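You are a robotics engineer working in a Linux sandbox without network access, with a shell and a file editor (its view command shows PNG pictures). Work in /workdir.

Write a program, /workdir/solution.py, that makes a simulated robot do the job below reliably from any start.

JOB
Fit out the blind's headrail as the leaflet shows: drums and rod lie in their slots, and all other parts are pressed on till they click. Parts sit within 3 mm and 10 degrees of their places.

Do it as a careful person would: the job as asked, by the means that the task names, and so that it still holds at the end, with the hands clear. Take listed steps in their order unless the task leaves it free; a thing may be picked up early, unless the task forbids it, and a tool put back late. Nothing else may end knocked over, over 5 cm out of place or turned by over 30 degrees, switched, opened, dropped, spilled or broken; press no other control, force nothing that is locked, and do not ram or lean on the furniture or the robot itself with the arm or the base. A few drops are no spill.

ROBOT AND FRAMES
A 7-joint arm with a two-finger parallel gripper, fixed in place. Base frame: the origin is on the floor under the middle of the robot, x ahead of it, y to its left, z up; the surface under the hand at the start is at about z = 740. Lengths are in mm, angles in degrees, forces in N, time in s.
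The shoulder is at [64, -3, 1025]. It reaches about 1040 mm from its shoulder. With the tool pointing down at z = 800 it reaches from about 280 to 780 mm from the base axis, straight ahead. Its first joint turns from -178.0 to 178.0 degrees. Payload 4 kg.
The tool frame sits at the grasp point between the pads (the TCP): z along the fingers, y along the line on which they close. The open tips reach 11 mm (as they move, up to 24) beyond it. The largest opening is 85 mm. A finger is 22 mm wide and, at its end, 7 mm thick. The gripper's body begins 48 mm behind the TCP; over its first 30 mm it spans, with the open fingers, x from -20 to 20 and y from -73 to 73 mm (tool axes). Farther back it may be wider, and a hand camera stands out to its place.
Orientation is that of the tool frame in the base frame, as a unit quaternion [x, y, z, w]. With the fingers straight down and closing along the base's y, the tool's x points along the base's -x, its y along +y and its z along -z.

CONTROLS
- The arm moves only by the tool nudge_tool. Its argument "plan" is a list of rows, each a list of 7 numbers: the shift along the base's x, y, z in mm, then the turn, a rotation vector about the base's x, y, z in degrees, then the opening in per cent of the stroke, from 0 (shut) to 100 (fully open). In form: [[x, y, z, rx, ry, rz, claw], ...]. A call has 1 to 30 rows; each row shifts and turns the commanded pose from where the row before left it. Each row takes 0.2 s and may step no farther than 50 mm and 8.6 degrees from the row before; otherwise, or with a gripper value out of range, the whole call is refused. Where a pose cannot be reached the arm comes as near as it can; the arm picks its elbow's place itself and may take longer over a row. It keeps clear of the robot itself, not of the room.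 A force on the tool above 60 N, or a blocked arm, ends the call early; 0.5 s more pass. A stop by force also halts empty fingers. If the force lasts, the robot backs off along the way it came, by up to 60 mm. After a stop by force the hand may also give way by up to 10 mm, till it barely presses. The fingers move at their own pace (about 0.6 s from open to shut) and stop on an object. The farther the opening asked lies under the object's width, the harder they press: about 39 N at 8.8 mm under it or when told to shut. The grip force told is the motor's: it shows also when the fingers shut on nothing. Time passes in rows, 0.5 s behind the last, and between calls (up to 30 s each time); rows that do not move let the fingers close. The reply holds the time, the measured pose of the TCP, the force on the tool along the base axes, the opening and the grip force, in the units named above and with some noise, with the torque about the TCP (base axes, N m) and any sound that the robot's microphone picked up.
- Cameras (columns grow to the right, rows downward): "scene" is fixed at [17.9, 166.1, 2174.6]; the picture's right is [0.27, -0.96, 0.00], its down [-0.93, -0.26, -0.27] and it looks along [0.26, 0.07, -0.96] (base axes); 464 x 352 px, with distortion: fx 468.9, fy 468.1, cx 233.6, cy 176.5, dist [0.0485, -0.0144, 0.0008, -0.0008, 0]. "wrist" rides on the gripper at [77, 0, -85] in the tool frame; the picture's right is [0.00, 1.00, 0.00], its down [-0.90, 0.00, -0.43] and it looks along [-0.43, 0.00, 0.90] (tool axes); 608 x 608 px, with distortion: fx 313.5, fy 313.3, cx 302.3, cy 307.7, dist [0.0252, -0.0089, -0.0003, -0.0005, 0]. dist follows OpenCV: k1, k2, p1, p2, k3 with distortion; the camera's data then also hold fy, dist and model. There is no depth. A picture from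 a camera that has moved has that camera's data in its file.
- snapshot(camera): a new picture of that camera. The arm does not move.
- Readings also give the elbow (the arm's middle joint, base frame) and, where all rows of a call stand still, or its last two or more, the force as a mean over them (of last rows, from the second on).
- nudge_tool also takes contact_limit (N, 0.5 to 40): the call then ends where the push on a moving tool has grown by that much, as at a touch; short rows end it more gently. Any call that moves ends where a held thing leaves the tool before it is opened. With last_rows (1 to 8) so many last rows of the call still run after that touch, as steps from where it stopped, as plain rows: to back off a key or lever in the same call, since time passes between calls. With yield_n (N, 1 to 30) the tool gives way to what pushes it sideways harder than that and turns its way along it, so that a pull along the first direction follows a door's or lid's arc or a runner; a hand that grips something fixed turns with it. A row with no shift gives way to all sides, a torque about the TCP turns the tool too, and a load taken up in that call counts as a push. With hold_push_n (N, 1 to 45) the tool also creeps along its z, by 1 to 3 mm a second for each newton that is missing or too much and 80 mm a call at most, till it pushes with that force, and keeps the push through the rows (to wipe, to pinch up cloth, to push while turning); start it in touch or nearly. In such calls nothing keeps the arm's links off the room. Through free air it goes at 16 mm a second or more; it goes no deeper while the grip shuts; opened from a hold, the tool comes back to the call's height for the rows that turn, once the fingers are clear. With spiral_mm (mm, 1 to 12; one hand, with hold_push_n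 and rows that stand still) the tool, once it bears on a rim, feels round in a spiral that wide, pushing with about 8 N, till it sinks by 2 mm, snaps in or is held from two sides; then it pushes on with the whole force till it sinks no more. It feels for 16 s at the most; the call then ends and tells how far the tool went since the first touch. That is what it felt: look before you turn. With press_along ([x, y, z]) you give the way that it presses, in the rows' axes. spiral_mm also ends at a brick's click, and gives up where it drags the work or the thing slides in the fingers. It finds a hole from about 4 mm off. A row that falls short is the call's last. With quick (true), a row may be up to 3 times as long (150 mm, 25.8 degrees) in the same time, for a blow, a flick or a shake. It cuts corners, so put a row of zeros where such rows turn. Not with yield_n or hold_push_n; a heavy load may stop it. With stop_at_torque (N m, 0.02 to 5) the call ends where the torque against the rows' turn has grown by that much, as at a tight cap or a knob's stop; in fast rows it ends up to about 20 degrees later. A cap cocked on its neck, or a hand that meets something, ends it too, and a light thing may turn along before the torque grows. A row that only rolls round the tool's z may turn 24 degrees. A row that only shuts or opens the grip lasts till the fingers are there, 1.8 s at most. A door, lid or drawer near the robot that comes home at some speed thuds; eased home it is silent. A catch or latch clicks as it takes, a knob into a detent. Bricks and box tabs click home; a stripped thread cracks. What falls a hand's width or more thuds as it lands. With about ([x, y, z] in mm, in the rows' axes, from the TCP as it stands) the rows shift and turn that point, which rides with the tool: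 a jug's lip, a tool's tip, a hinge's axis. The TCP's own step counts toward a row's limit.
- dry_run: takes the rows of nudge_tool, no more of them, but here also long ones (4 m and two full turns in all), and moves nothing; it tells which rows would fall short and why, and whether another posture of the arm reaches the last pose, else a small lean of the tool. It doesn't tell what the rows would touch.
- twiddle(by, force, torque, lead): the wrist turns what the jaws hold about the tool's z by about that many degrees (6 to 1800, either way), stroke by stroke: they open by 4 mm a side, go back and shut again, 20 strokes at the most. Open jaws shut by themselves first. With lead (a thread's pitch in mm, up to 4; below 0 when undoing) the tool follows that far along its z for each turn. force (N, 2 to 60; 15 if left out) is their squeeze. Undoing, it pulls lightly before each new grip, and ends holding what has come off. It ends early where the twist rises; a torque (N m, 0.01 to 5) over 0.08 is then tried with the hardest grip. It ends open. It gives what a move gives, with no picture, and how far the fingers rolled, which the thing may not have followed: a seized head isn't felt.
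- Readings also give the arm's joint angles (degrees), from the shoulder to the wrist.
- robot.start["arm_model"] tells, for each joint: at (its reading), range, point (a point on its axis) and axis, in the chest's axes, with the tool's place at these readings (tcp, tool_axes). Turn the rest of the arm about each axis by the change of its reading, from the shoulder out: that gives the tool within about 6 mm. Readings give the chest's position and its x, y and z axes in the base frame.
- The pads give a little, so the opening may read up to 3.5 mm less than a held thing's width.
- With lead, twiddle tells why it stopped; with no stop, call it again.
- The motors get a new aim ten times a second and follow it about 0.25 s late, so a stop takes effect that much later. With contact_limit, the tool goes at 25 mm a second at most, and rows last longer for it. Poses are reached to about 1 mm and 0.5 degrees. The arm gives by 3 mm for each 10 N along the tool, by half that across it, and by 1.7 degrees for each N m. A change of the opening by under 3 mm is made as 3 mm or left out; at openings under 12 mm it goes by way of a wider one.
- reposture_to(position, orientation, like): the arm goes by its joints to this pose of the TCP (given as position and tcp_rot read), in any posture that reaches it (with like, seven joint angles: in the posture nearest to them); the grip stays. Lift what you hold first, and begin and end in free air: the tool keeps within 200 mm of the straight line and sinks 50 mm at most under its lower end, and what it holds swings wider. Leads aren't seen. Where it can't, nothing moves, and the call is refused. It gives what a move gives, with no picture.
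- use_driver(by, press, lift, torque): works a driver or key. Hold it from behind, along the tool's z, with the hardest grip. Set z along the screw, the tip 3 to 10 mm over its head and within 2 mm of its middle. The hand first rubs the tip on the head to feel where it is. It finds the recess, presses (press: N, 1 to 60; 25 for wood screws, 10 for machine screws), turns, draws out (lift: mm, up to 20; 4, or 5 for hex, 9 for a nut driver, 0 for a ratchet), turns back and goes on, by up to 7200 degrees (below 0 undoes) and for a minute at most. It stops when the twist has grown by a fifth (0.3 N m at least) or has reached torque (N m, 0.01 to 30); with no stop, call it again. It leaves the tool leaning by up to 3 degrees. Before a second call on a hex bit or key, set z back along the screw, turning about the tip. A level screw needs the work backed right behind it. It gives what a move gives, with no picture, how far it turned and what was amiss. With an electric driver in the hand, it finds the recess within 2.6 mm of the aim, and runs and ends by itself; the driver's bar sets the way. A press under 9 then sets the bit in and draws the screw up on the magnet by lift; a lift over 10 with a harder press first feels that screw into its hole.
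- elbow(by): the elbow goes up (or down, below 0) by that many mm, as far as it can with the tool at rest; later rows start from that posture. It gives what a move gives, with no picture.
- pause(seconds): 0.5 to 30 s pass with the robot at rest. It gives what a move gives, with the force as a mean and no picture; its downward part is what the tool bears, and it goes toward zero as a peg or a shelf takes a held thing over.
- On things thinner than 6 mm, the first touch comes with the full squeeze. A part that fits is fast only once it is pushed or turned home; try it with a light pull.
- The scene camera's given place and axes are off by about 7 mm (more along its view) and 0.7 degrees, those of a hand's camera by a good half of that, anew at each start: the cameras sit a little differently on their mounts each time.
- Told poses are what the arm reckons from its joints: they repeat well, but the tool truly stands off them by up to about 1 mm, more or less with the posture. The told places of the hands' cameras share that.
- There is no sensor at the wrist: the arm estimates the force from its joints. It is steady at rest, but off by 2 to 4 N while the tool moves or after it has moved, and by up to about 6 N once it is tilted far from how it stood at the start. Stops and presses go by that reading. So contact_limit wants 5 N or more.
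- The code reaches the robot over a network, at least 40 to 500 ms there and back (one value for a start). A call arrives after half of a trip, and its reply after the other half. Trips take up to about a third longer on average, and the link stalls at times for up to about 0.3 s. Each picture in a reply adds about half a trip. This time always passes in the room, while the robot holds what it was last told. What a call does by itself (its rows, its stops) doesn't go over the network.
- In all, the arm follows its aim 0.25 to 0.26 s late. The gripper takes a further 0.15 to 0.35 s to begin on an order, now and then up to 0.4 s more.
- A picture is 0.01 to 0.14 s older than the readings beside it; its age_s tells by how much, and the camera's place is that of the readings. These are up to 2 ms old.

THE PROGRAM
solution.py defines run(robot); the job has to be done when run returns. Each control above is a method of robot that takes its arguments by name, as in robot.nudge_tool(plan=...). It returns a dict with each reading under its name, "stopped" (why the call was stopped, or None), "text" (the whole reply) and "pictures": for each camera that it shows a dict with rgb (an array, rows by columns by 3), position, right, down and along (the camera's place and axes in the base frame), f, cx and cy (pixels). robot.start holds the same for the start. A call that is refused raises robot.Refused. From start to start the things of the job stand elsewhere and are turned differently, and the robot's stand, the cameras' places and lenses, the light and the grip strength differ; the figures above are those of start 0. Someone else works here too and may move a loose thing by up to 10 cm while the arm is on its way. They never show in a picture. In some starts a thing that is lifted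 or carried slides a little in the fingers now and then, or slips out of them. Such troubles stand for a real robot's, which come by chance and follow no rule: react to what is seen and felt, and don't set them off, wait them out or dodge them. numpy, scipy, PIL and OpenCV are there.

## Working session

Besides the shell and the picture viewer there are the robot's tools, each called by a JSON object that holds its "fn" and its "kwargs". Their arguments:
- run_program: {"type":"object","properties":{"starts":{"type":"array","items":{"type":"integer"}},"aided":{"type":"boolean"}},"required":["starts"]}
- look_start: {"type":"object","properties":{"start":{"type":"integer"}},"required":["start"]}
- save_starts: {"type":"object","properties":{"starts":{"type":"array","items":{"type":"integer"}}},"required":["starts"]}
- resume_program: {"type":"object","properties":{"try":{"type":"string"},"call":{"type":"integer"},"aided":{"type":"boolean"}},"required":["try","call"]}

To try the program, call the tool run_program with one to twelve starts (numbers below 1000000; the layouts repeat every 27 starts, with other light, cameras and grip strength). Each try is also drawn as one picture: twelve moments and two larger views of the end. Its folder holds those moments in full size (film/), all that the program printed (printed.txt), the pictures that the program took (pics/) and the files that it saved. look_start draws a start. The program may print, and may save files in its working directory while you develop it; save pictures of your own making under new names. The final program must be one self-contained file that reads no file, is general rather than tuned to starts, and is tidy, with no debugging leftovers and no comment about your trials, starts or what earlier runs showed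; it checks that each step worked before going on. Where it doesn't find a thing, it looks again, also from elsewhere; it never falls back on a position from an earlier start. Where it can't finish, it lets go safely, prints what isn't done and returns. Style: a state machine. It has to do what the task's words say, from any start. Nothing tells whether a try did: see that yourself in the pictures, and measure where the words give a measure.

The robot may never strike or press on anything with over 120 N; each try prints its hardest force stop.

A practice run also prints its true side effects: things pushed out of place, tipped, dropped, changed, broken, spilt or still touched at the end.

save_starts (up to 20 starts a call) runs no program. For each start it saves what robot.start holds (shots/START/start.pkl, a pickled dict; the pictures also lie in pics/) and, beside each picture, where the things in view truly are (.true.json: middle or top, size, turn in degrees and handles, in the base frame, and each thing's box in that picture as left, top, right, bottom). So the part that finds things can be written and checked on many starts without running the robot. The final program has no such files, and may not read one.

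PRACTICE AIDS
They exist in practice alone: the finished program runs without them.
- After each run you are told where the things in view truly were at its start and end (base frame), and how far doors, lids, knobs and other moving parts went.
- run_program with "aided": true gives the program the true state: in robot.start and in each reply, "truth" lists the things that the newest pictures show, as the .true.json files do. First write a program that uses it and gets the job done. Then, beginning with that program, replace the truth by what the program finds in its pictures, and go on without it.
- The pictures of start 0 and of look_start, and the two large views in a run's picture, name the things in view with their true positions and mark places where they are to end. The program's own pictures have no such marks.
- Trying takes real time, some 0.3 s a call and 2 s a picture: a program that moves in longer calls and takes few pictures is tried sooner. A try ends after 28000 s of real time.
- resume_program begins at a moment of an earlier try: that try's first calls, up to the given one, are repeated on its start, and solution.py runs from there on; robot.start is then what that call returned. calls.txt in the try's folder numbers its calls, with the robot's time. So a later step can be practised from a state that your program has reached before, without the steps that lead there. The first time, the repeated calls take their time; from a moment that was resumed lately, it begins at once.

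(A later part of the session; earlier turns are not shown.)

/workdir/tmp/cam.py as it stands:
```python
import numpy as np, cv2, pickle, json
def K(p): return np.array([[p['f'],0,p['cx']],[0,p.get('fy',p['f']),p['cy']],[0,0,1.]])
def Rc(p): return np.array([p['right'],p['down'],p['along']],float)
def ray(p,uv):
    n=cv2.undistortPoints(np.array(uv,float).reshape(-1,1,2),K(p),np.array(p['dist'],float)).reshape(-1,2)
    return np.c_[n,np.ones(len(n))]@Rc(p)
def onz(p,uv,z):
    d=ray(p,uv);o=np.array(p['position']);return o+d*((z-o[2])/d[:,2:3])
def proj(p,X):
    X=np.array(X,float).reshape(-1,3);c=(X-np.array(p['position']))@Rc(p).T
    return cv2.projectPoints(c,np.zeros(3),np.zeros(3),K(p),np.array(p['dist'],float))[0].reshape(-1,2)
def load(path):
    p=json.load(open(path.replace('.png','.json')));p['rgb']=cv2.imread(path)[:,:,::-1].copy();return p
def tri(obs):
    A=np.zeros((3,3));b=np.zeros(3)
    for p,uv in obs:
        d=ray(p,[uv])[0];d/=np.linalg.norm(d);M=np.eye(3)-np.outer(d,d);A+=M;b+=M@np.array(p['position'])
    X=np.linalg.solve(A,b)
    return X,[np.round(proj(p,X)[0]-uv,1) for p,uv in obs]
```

View /workdir/tmp/p0.png

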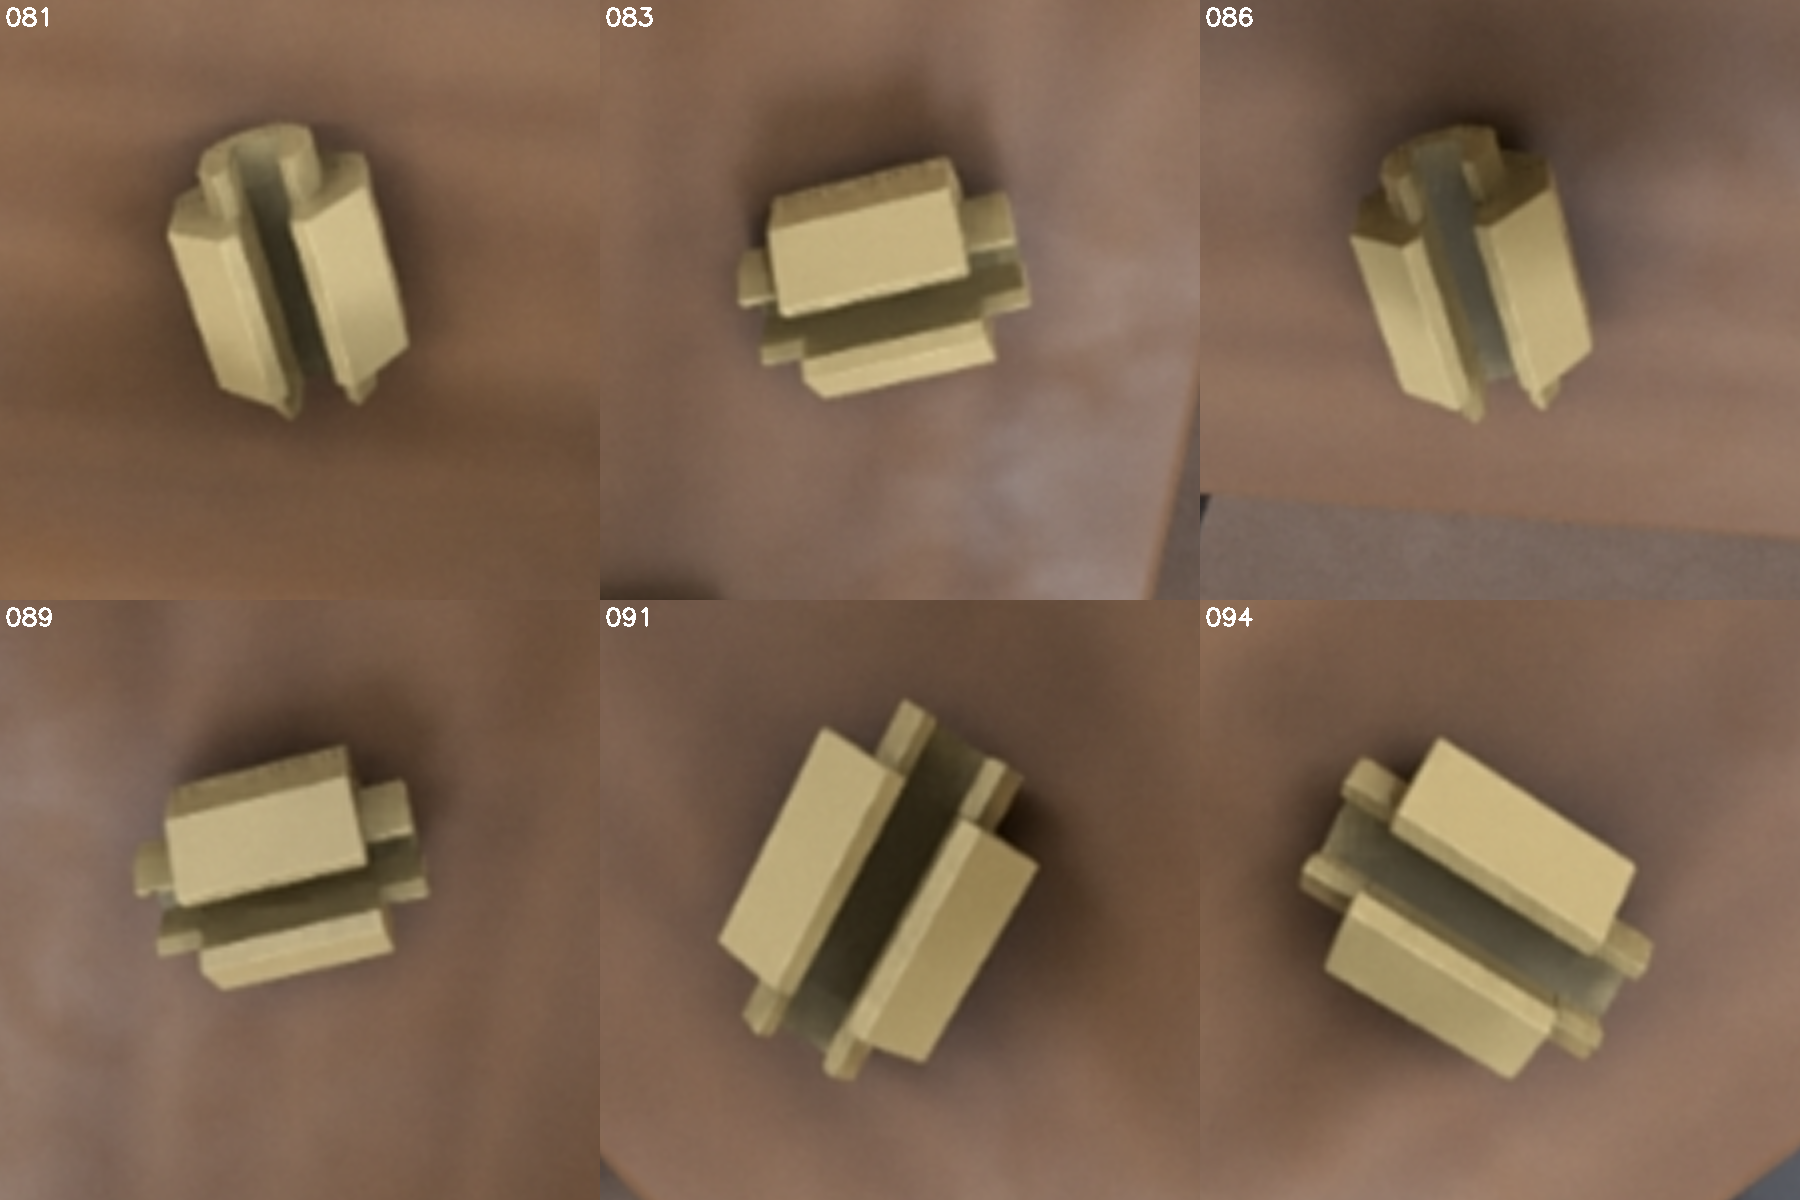

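View /workdir/tmp/p1.png

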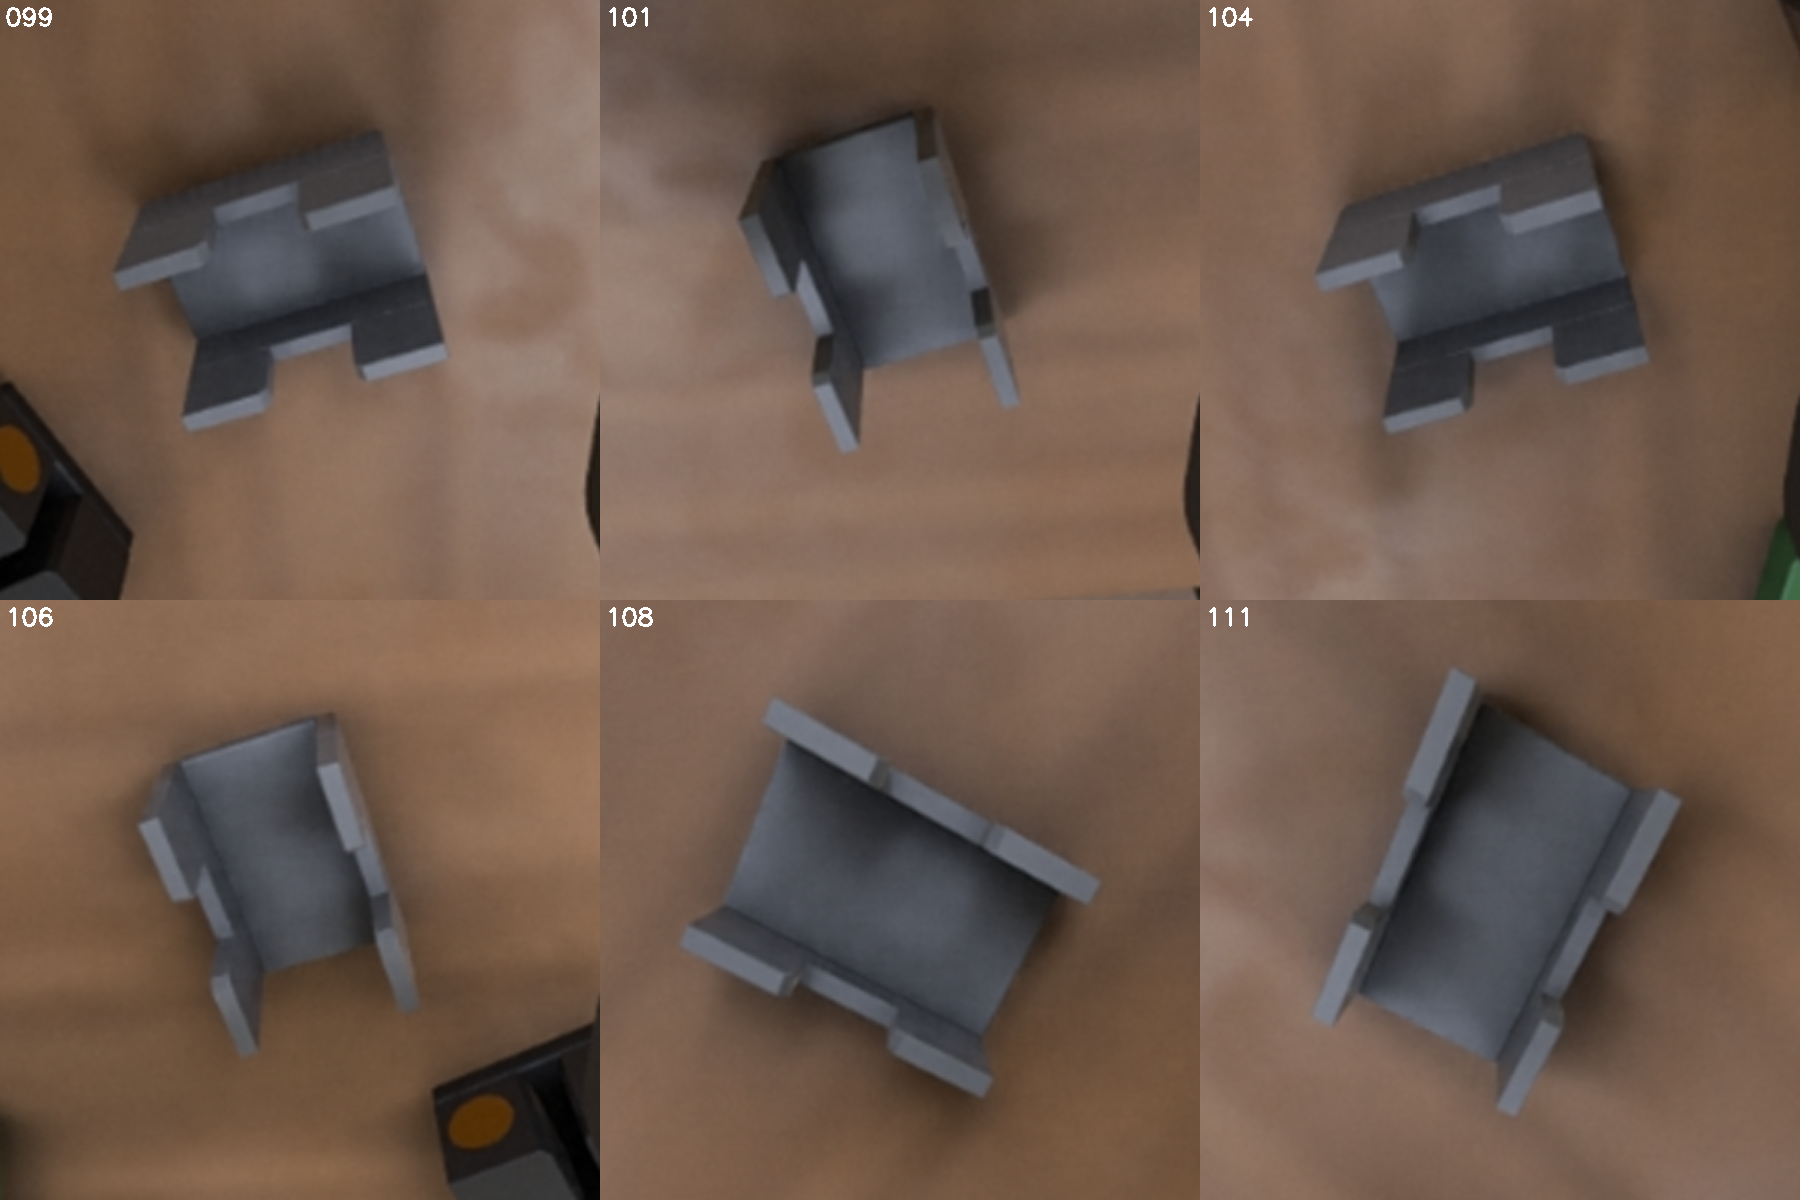

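View /workdir/tmp/p2.png

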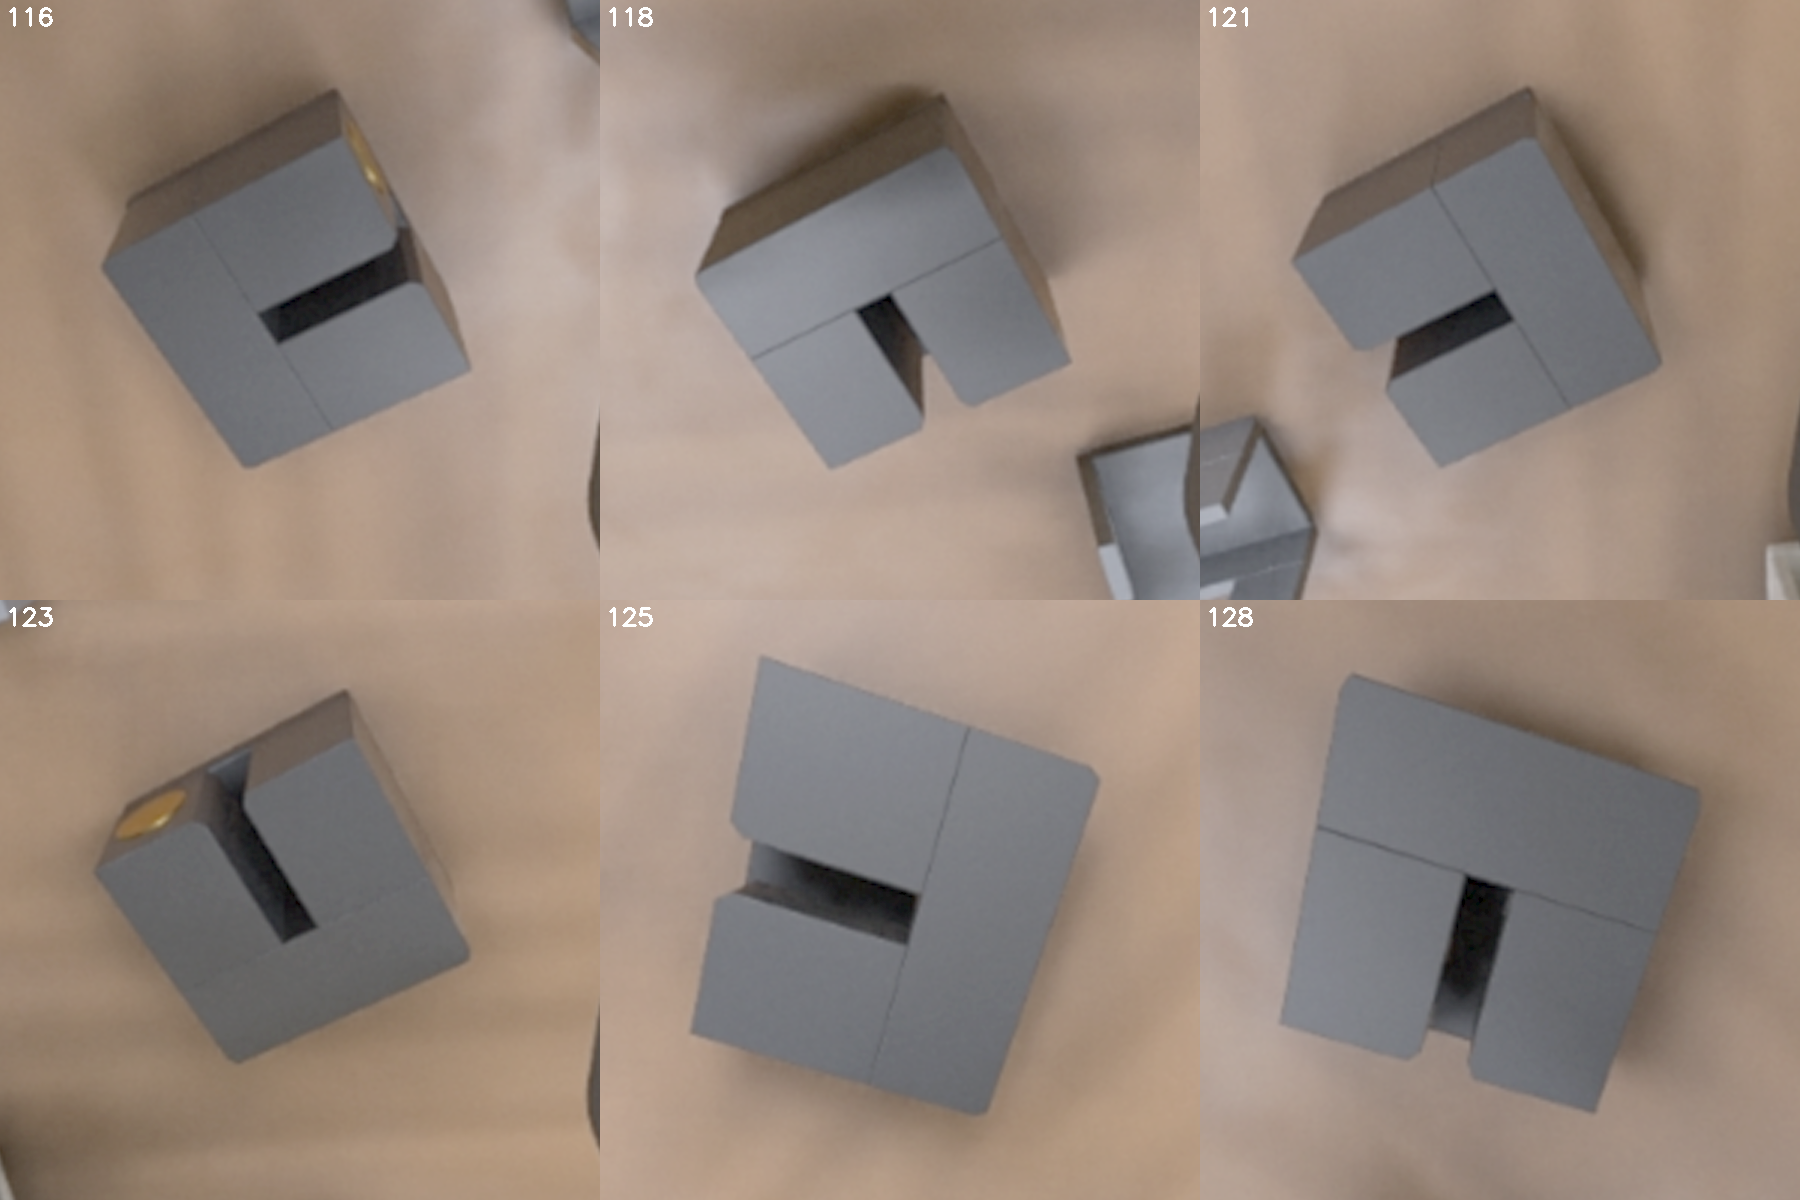

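View /workdir/tmp/p3.png

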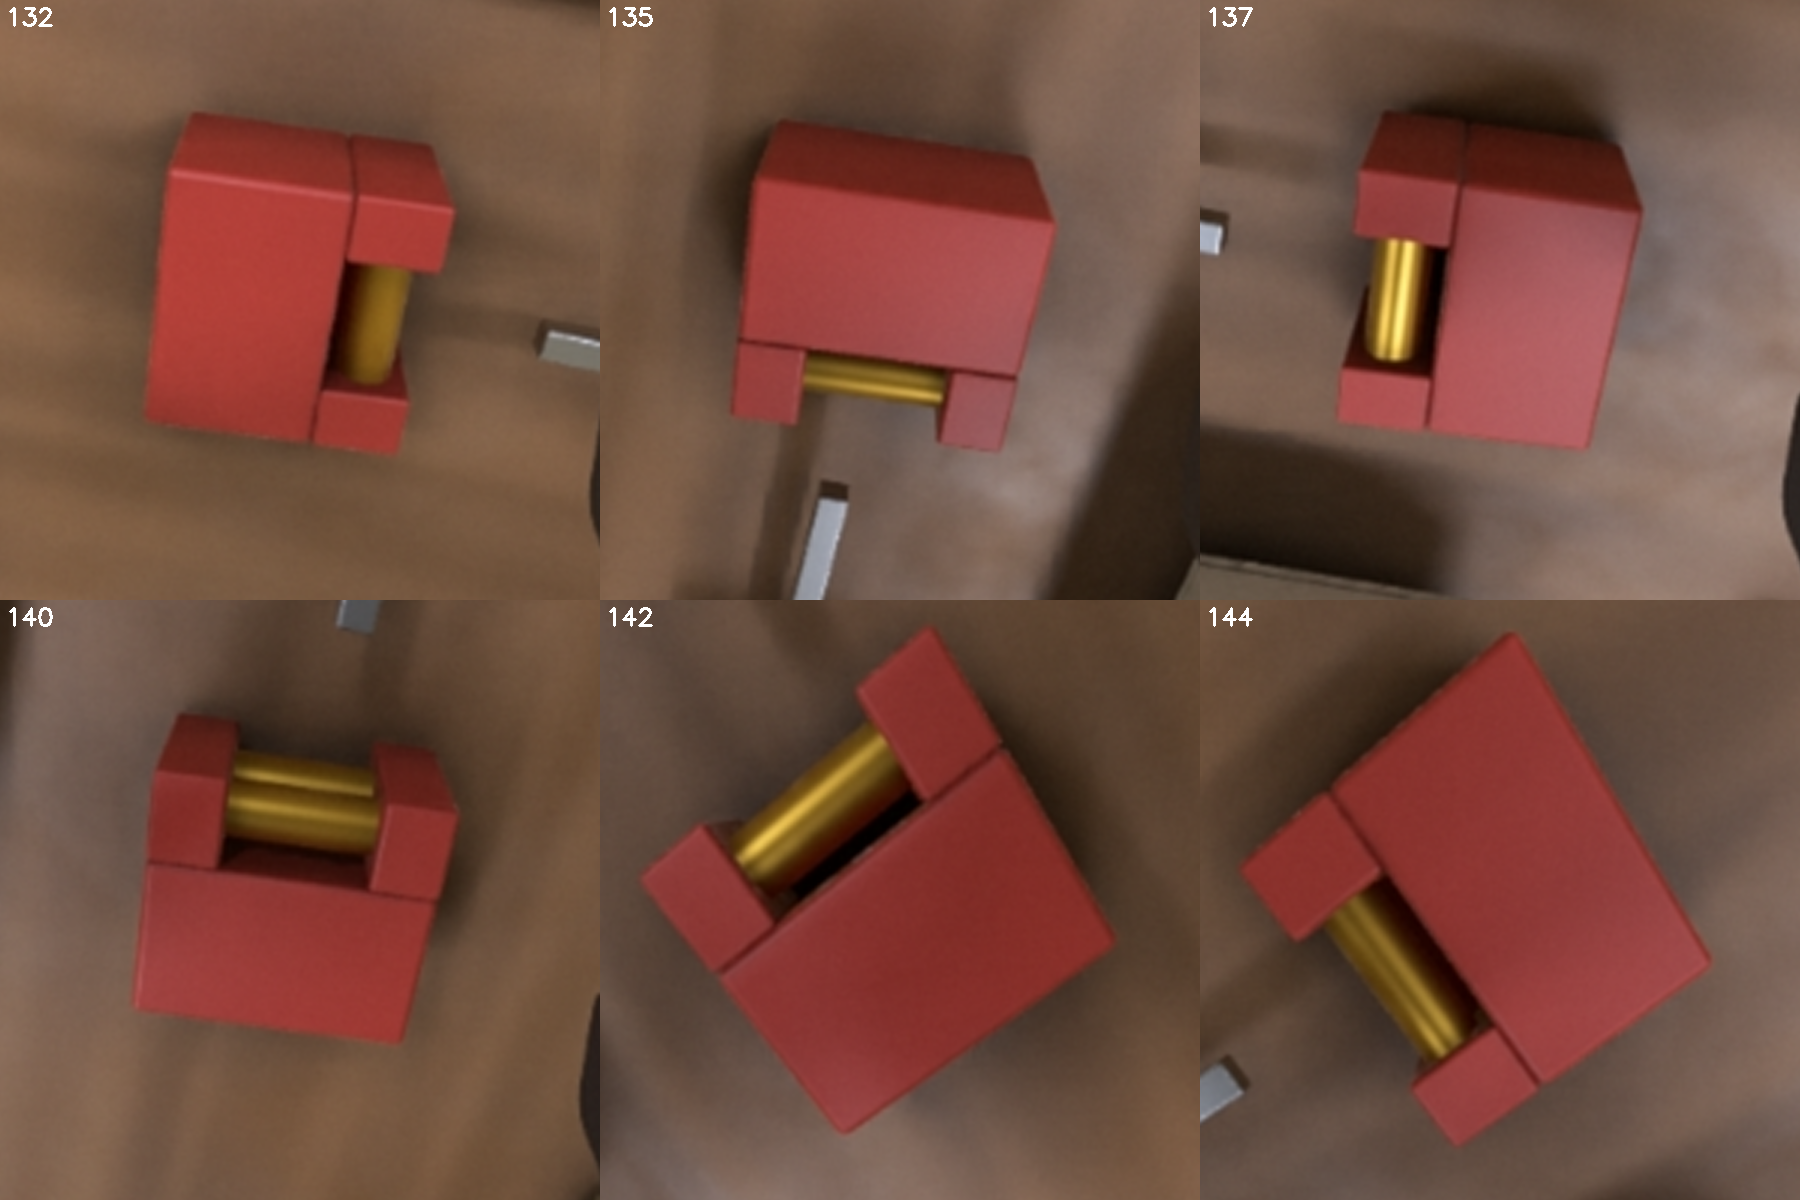

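View /workdir/tmp/p4.png

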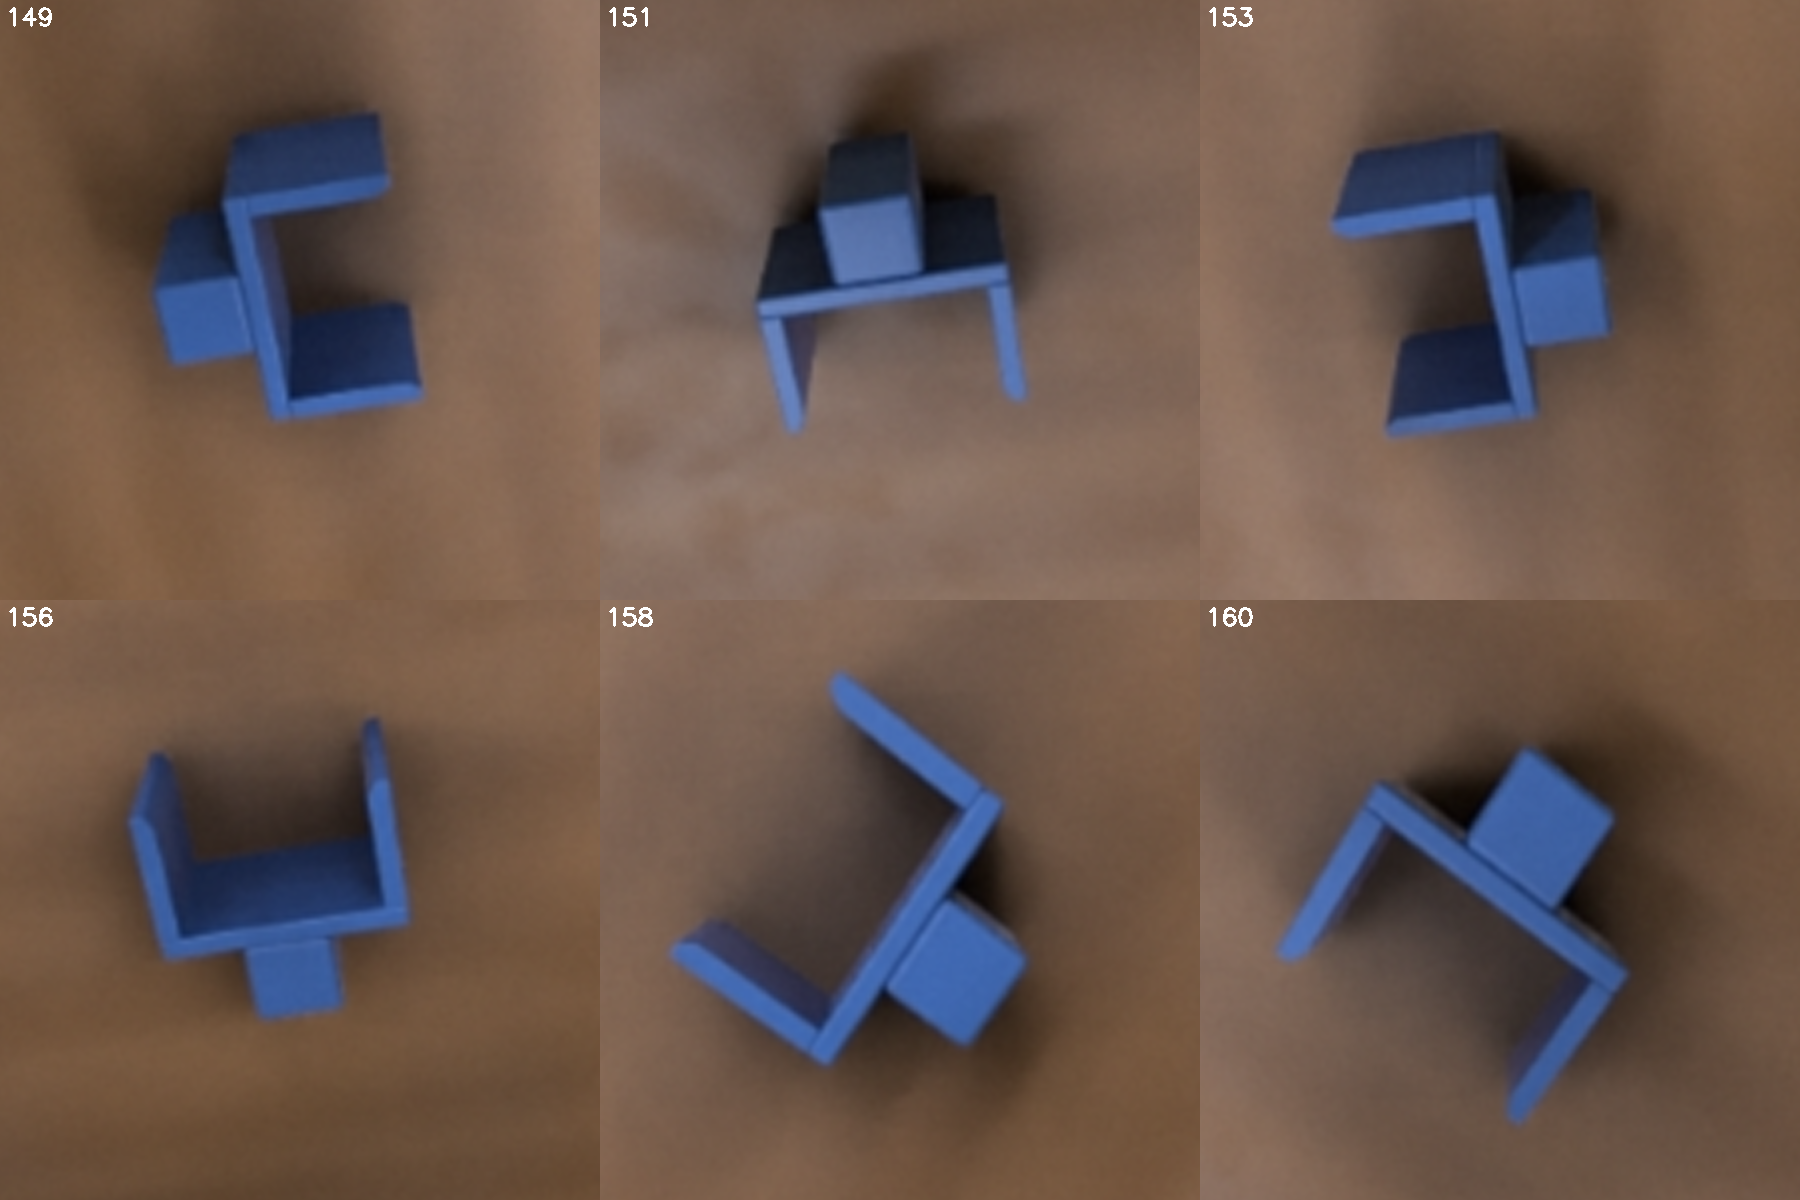

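View /workdir/tmp/p6.png

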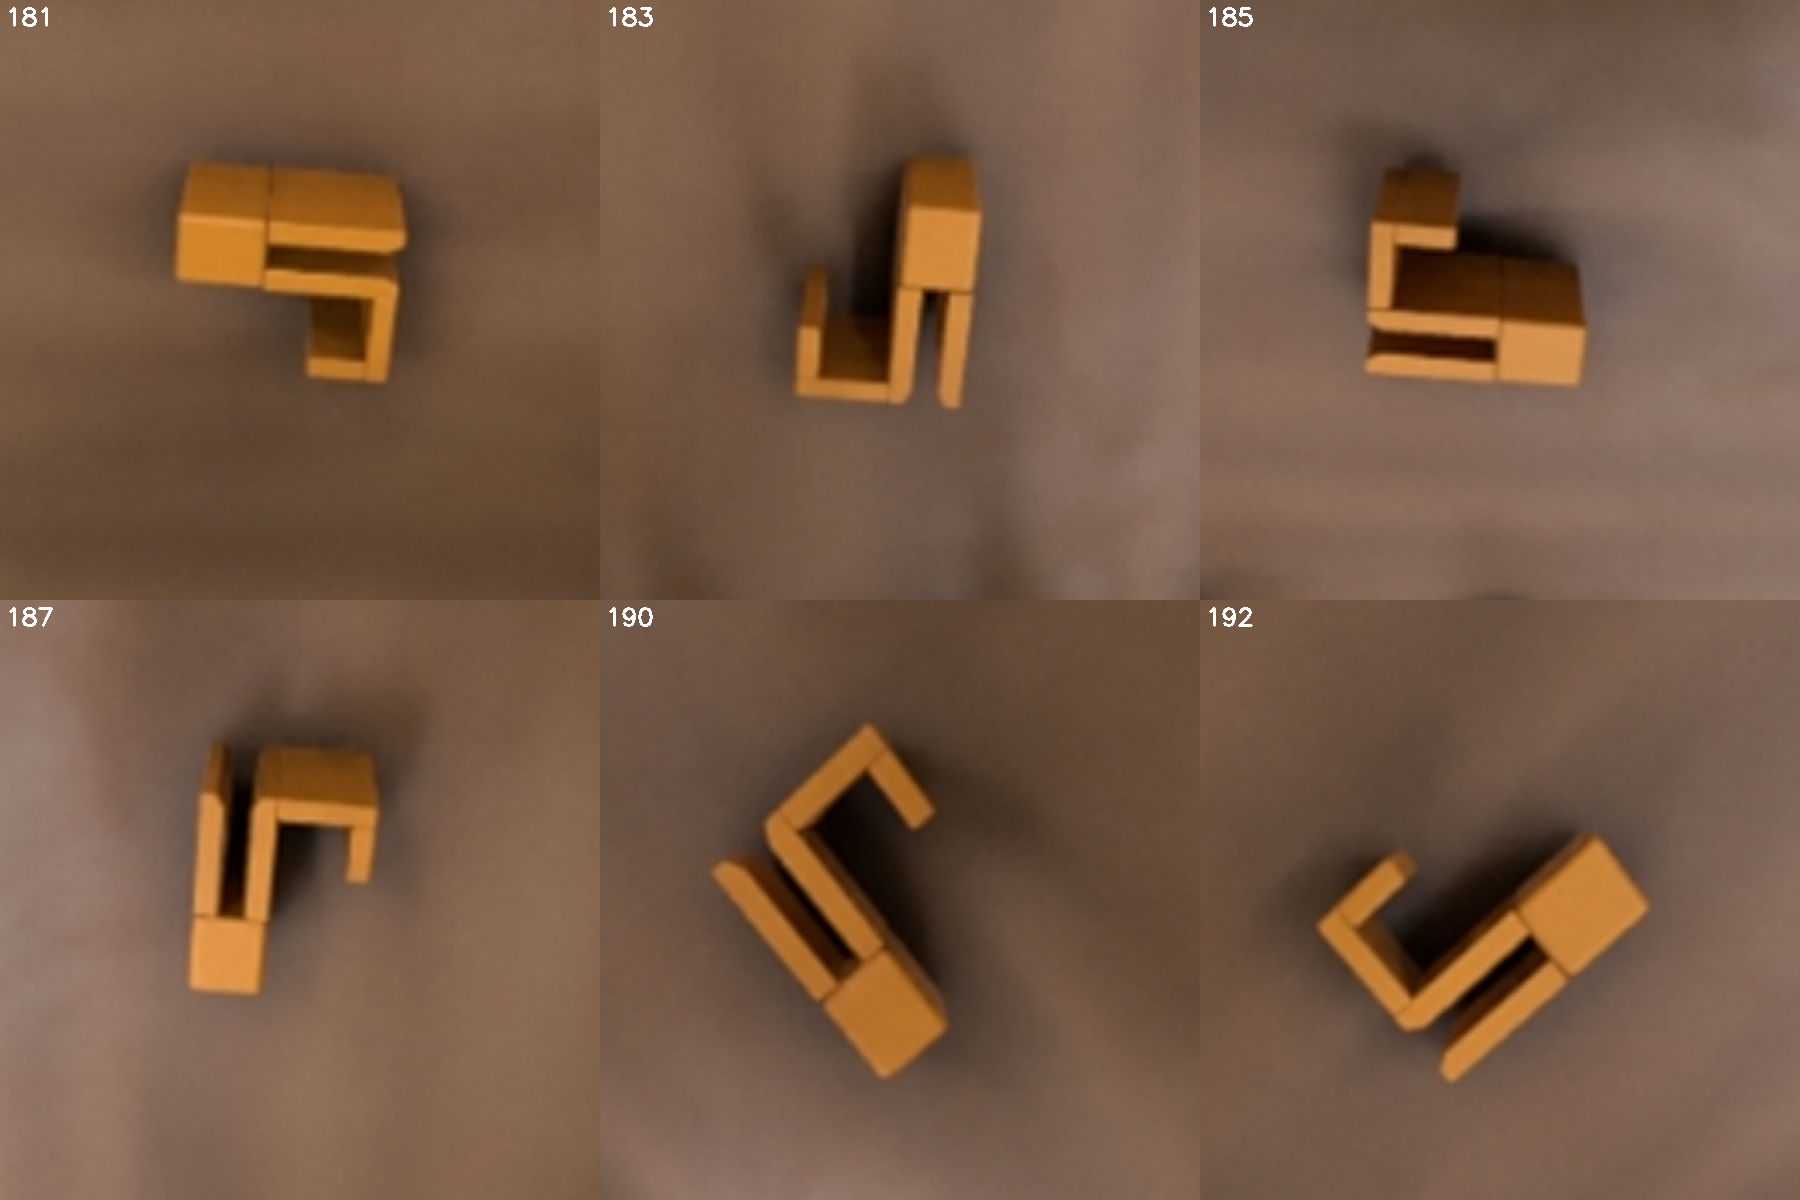

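```bash
cd /workdir; python3 -c "
import cv2,glob,numpy as np
L=lambda n:cv2.imread(f'runs/005_start4/pics/{n:03d}_wrist.png')[:400]
ims=[L(n) for n in (39,46,53,61,58,56,66,71,76)]
cv2.imwrite('tmp/a.png',np.vstack([np.hstack(ims[r*3:r*3+3]) for r in range(3)]))
"
```

```text
(no output)
```

View /workdir/tmp/a.png

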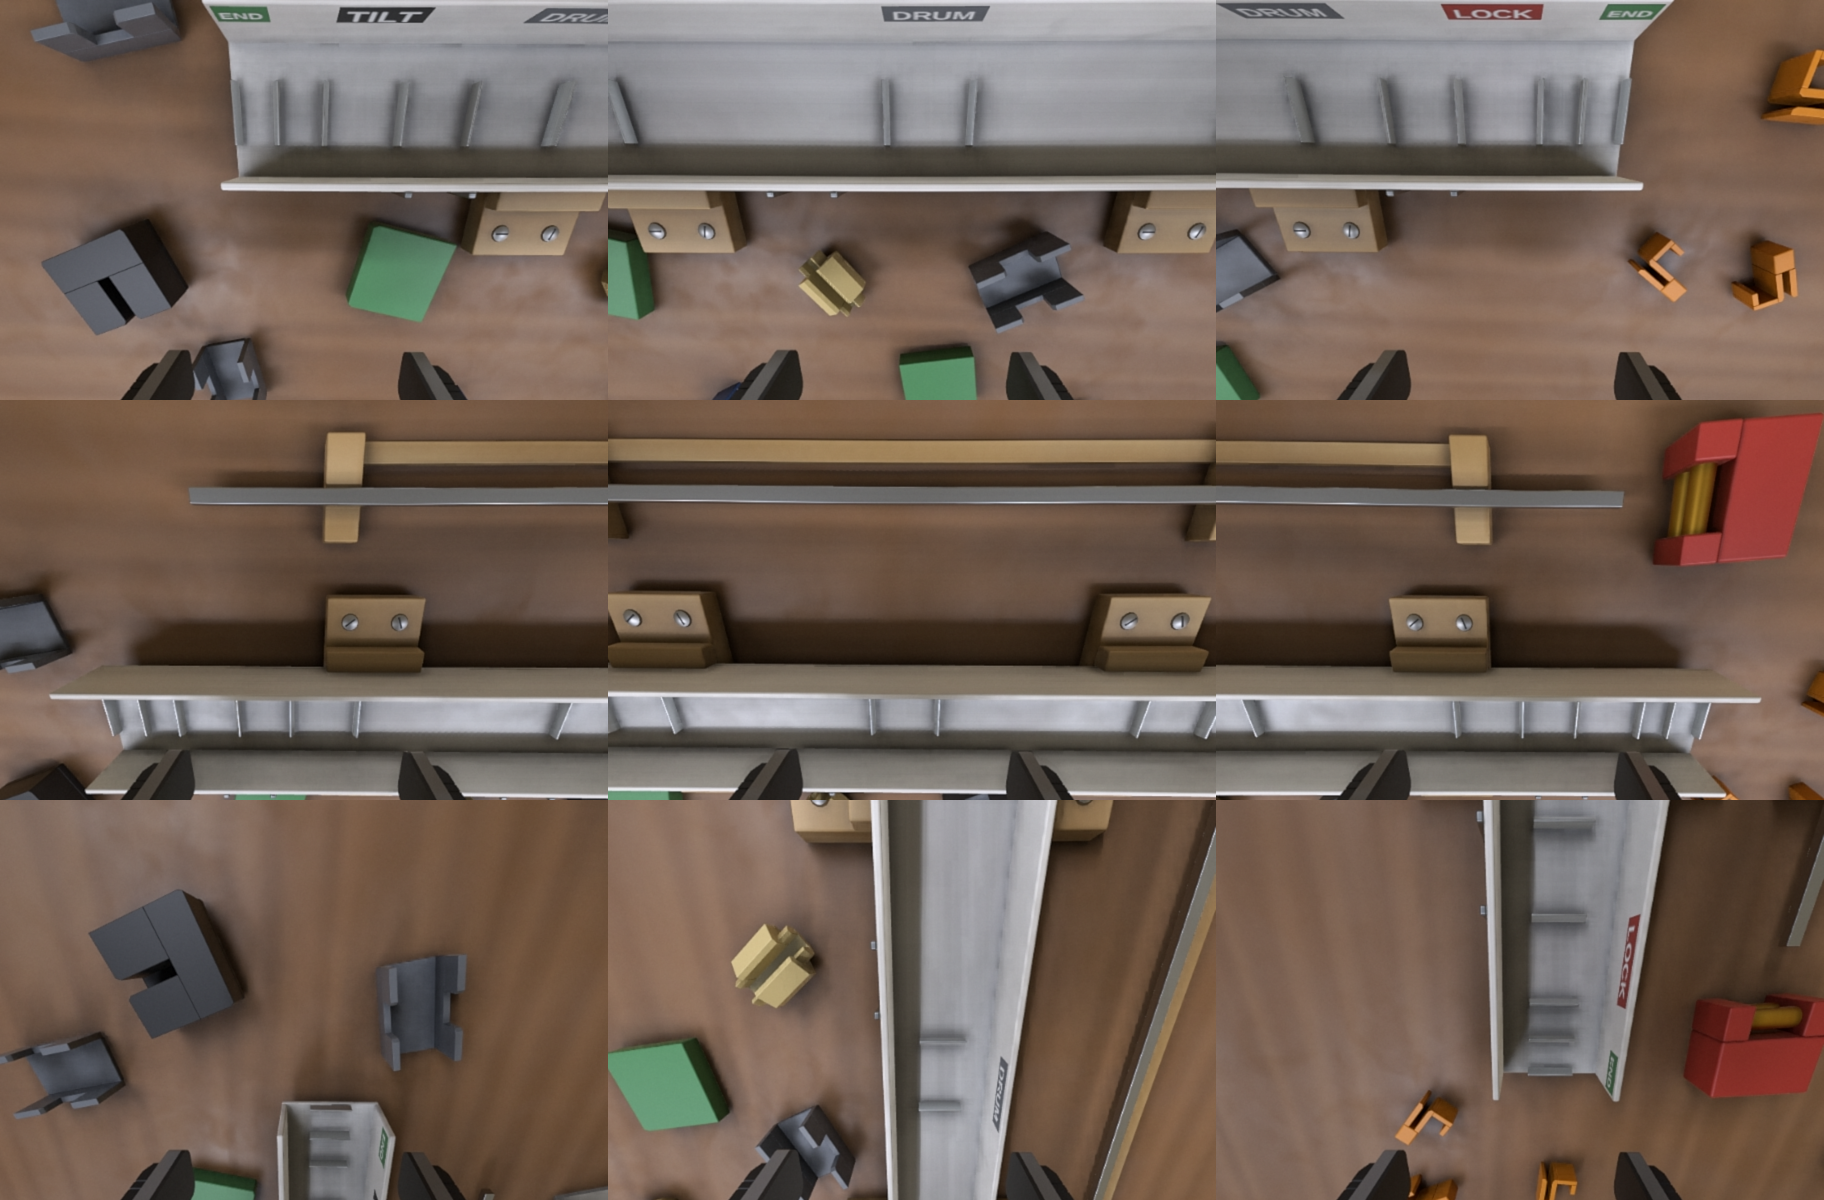

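```bash
cd /workdir; cat > tmp/ba.py <<'E'
import sys;sys.path.insert(0,'tmp')
from cam import *
import glob,itertools
from scipy.optimize import least_squares
from scipy.spatial.transform import Rotation as Rot
fs=sorted(glob.glob('runs/005_start4/pics/*wrist.png'))[1:]
P=[load(f) for f in fs]
sift=cv2.SIFT_create(contrastThreshold=0.015,enable_precise_upscale=True)
F=[]
for p in P:
    m=np.full((608,608),255,np.uint8);m[345:]=0
    k,d=sift.detectAndCompute(cv2.cvtColor(p['rgb'],cv2.COLOR_RGB2GRAY),m)
    k2=[i for i,x in enumerate(k) if x.size<8]
    F.append((np.array([k[i].pt for i in k2]),d[k2] if len(k2) else None))
bf=cv2.BFMatcher()
M=[]
def nrm(p,uv): return np.c_[cv2.undistortPoints(uv.reshape(-1,1,2),K(p),np.array(p['dist'],float)).reshape(-1,2),np.ones(len(uv))]
for i,j in itertools.combinations(range(len(P)),2):
    b=np.linalg.norm(np.array(P[i]['position'])-P[j]['position'])
    if b>260 or b<20 or F[i][1] is None or F[j][1] is None or len(F[j][1])<3: continue
    ms=[a for a,c in bf.knnMatch(F[i][1],F[j][1],k=2) if a.distance<.7*c.distance]
    if not ms: continue
    a=nrm(P[i],F[i][0][[m.queryIdx for m in ms]]);c=nrm(P[j],F[j][0][[m.trainIdx for m in ms]])
    for x,y in zip(a,c): M.append((i,j,*x,*y))
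M=np.array(M);I=M[:,0].astype(int);J=M[:,1].astype(int)
RR=np.array([Rot.from_matrix(Rc(p).T).as_matrix() for p in P]);OO=np.array([p['position'] for p in P])
def res(x,full=False):
    R=RR@Rot.from_rotvec(x[3:6]*1e-2).as_matrix();O=OO+RR@x[:3]
    a=np.einsum('nij,nj->ni',R[I],M[:,2:5]);b=np.einsum('nij,nj->ni',R[J],M[:,5:8]);t=O[J]-O[I]
    n=np.cross(a,b);nn=np.linalg.norm(n,axis=1);d=(t*n).sum(1)/nn
    s=(np.cross(t,b)*n).sum(1)/nn**2
    if full: return d,s,O[I]+a*s[:,None]
    return d
d,s,X=res(np.zeros(6),True);ok=(abs(d)<12)&(s>80)&(s<300);M=M[ok];I=I[ok];J=J[ok];print(len(M),(I>13).sum())
x=np.zeros(6)
for sc in (2,1,.4):
    r=least_squares(res,x,loss='cauchy',f_scale=sc);x=r.x;print(x,np.median(abs(res(x))),np.sqrt(np.diag(np.linalg.inv(r.jac.T@r.jac)))*.4)
d,s,X=res(x,True);print(np.median(abs(d[I>13])));print(np.histogram(X[(I>13)&(abs(d)<.5),2],np.arange(734,800,2)))
np.save('tmp/cal4.npy',x)
E
python3 tmp/ba.py
```

```text
2580 699
[ 3.17506918 -1.5612203  -0.9606041  -0.36149417 -0.50876721 -0.8219713 ] 0.2072054797917552 [0.07238959 0.85819677 1.7924213  0.05153187 0.03643799 0.01769237]
[ 3.1543487  -1.39533681 -1.38094182 -0.32185221 -0.47001243 -0.8504014 ] 0.20039394568367058 [0.08257835 0.91823855 1.91347417 0.0609709  0.04178165 0.01983177]
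[ 3.1701694  -2.16418774  0.38456195 -0.24508158 -0.46538873 -0.87380739] 0.1998303316198335 [0.10890822 1.1208625  2.33159242 0.07667695 0.05487112 0.02610416]
0.6926302533559636
(array([ 5,  3,  5,  9, 12, 14, 57, 21, 17, 11,  7, 19, 19, 14,  1,  1,  1,
        1,  1,  1,  4,  2,  1,  2, 13,  2,  0,  1,  1,  2,  1,  0]), array([734, 736, 738, 740, 742, 744, 746, 748, 750, 752, 754, 756, 758,
       760, 762, 764, 766, 768, 770, 772, 774, 776, 778, 780, 782, 784,
       786, 788, 790, 792, 794, 796, 798]))
```

```bash
cd /workdir; cat >> tmp/cam.py <<'E'
from scipy.spatial.transform import Rotation as Rot
def fix(p,x):
    q=dict(p);R=Rot.from_matrix(Rc(p).T).as_matrix();q['position']=np.array(p['position'])+R@x[:3];R=R@Rot.from_rotvec(np.array(x[3:6])*1e-2).as_matrix()
    q['right'],q['down'],q['along']=R.T;return q
def ortho(p,o,ex,ey,w,h,s,grid=5):
    xs=(np.arange(int(w*s))+.5)/s-w/2;ys=h/2-(np.arange(int(h*s))+.5)/s
    X=np.array(o,float)+xs[None,:,None]*np.array(ex)+ys[:,None,None]*np.array(ey)
    uv=proj(p,X.reshape(-1,3)).reshape(len(ys),len(xs),2).astype(np.float32)
    im=cv2.remap(p['rgb'][:,:,::-1],uv[...,0],uv[...,1],cv2.INTER_CUBIC)
    if grid:
        g=im.copy()
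        for k in range(-int(w/2/grid),int(w/2/grid)+1):
            x=int((k*grid+w/2)*s);cv2.line(g,(x,0),(x,len(ys)),(255,255,0) if k else (0,255,255),1)
            if k%2==0: cv2.putText(im,str(k*grid),(x,12),0,.4,(255,255,255),1)
        for k in range(-int(h/2/grid),int(h/2/grid)+1):
            y=int((-k*grid+h/2)*s);cv2.line(g,(0,y),(len(xs),y),(255,255,0) if k else (0,255,255),1)
            if k%2==0: cv2.putText(im,str(k*grid),(0,y),0,.4,(255,255,255),1)
        im=cv2.addWeighted(im,.75,g,.25,0)
    return im
E
cat > tmp/o.py <<'E'
import sys;sys.path.insert(0,'tmp')
from cam import *
x=np.load('tmp/cal4.npy')
L=lambda n:fix(load(f'runs/005_start4/pics/{n:03d}_wrist.png'),x)
def o(n,c,z,yaw):
    a=np.radians(yaw);return ortho(L(n),[*c,z],[np.cos(a),np.sin(a),0],[-np.sin(a),np.cos(a),0],60,60,10)
ims=[o(94,(293,-196),762,-160),o(108,(340,216),770,-78),o(128,(416,271),770,21),o(144,(602,-344),772,-86),o(160,(639,355),764,-3),o(192,(505,-448),760,-134)]
cv2.imwrite('tmp/a.png',np.vstack([np.hstack(ims[:3]),np.hstack(ims[3:])]))
print(tri([(L(39),(222,186)),(L(61),(87,393)),(L(66),(282,303))]))
print(tri([(L(53),(426,186)),(L(56),(498,395)),(L(76),(280,299))]))
print(tri([(L(56),(544,300)),(L(76),(402,299))]))
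print(tri([(L(61),(51,296)),(L(66),(379,304))]))
print(tri([(L(39),(229,42)),(L(61),(102,300))]))
print('rib',tri([(L(39),(324,81)),(L(66),(348,361))]))
E
python3 tmp/o.py
```

```text
(array([465.064127  , 206.44349225, 772.99374191]), [array([-9.6,  4. ]), array([ -0.1, -11.2]), array([-6.8, 10.6])])
(array([ 467.45413093, -357.99028333,  782.31358225]), [array([-4.2,  1.2]), array([ 6.6, -0.7]), array([-1.8, -2.9])])
(array([ 522.72288158, -357.71748491,  785.15204288]), [array([-0.8,  0.1]), array([0.2, 0.5])])
(array([516.35751647, 210.88799849, 770.65767249]), [array([-1.2, -1.2]), array([-1.3,  0.6])])
(array([513.04999492, 193.27270929, 765.7683581 ]), [array([8.4, 7.7]), array([-7.6, -2.7])])
rib (array([507.67467939, 159.88730448, 746.59691863]), [array([ 0., -1.]), array([-0.5, -0.1])])
```

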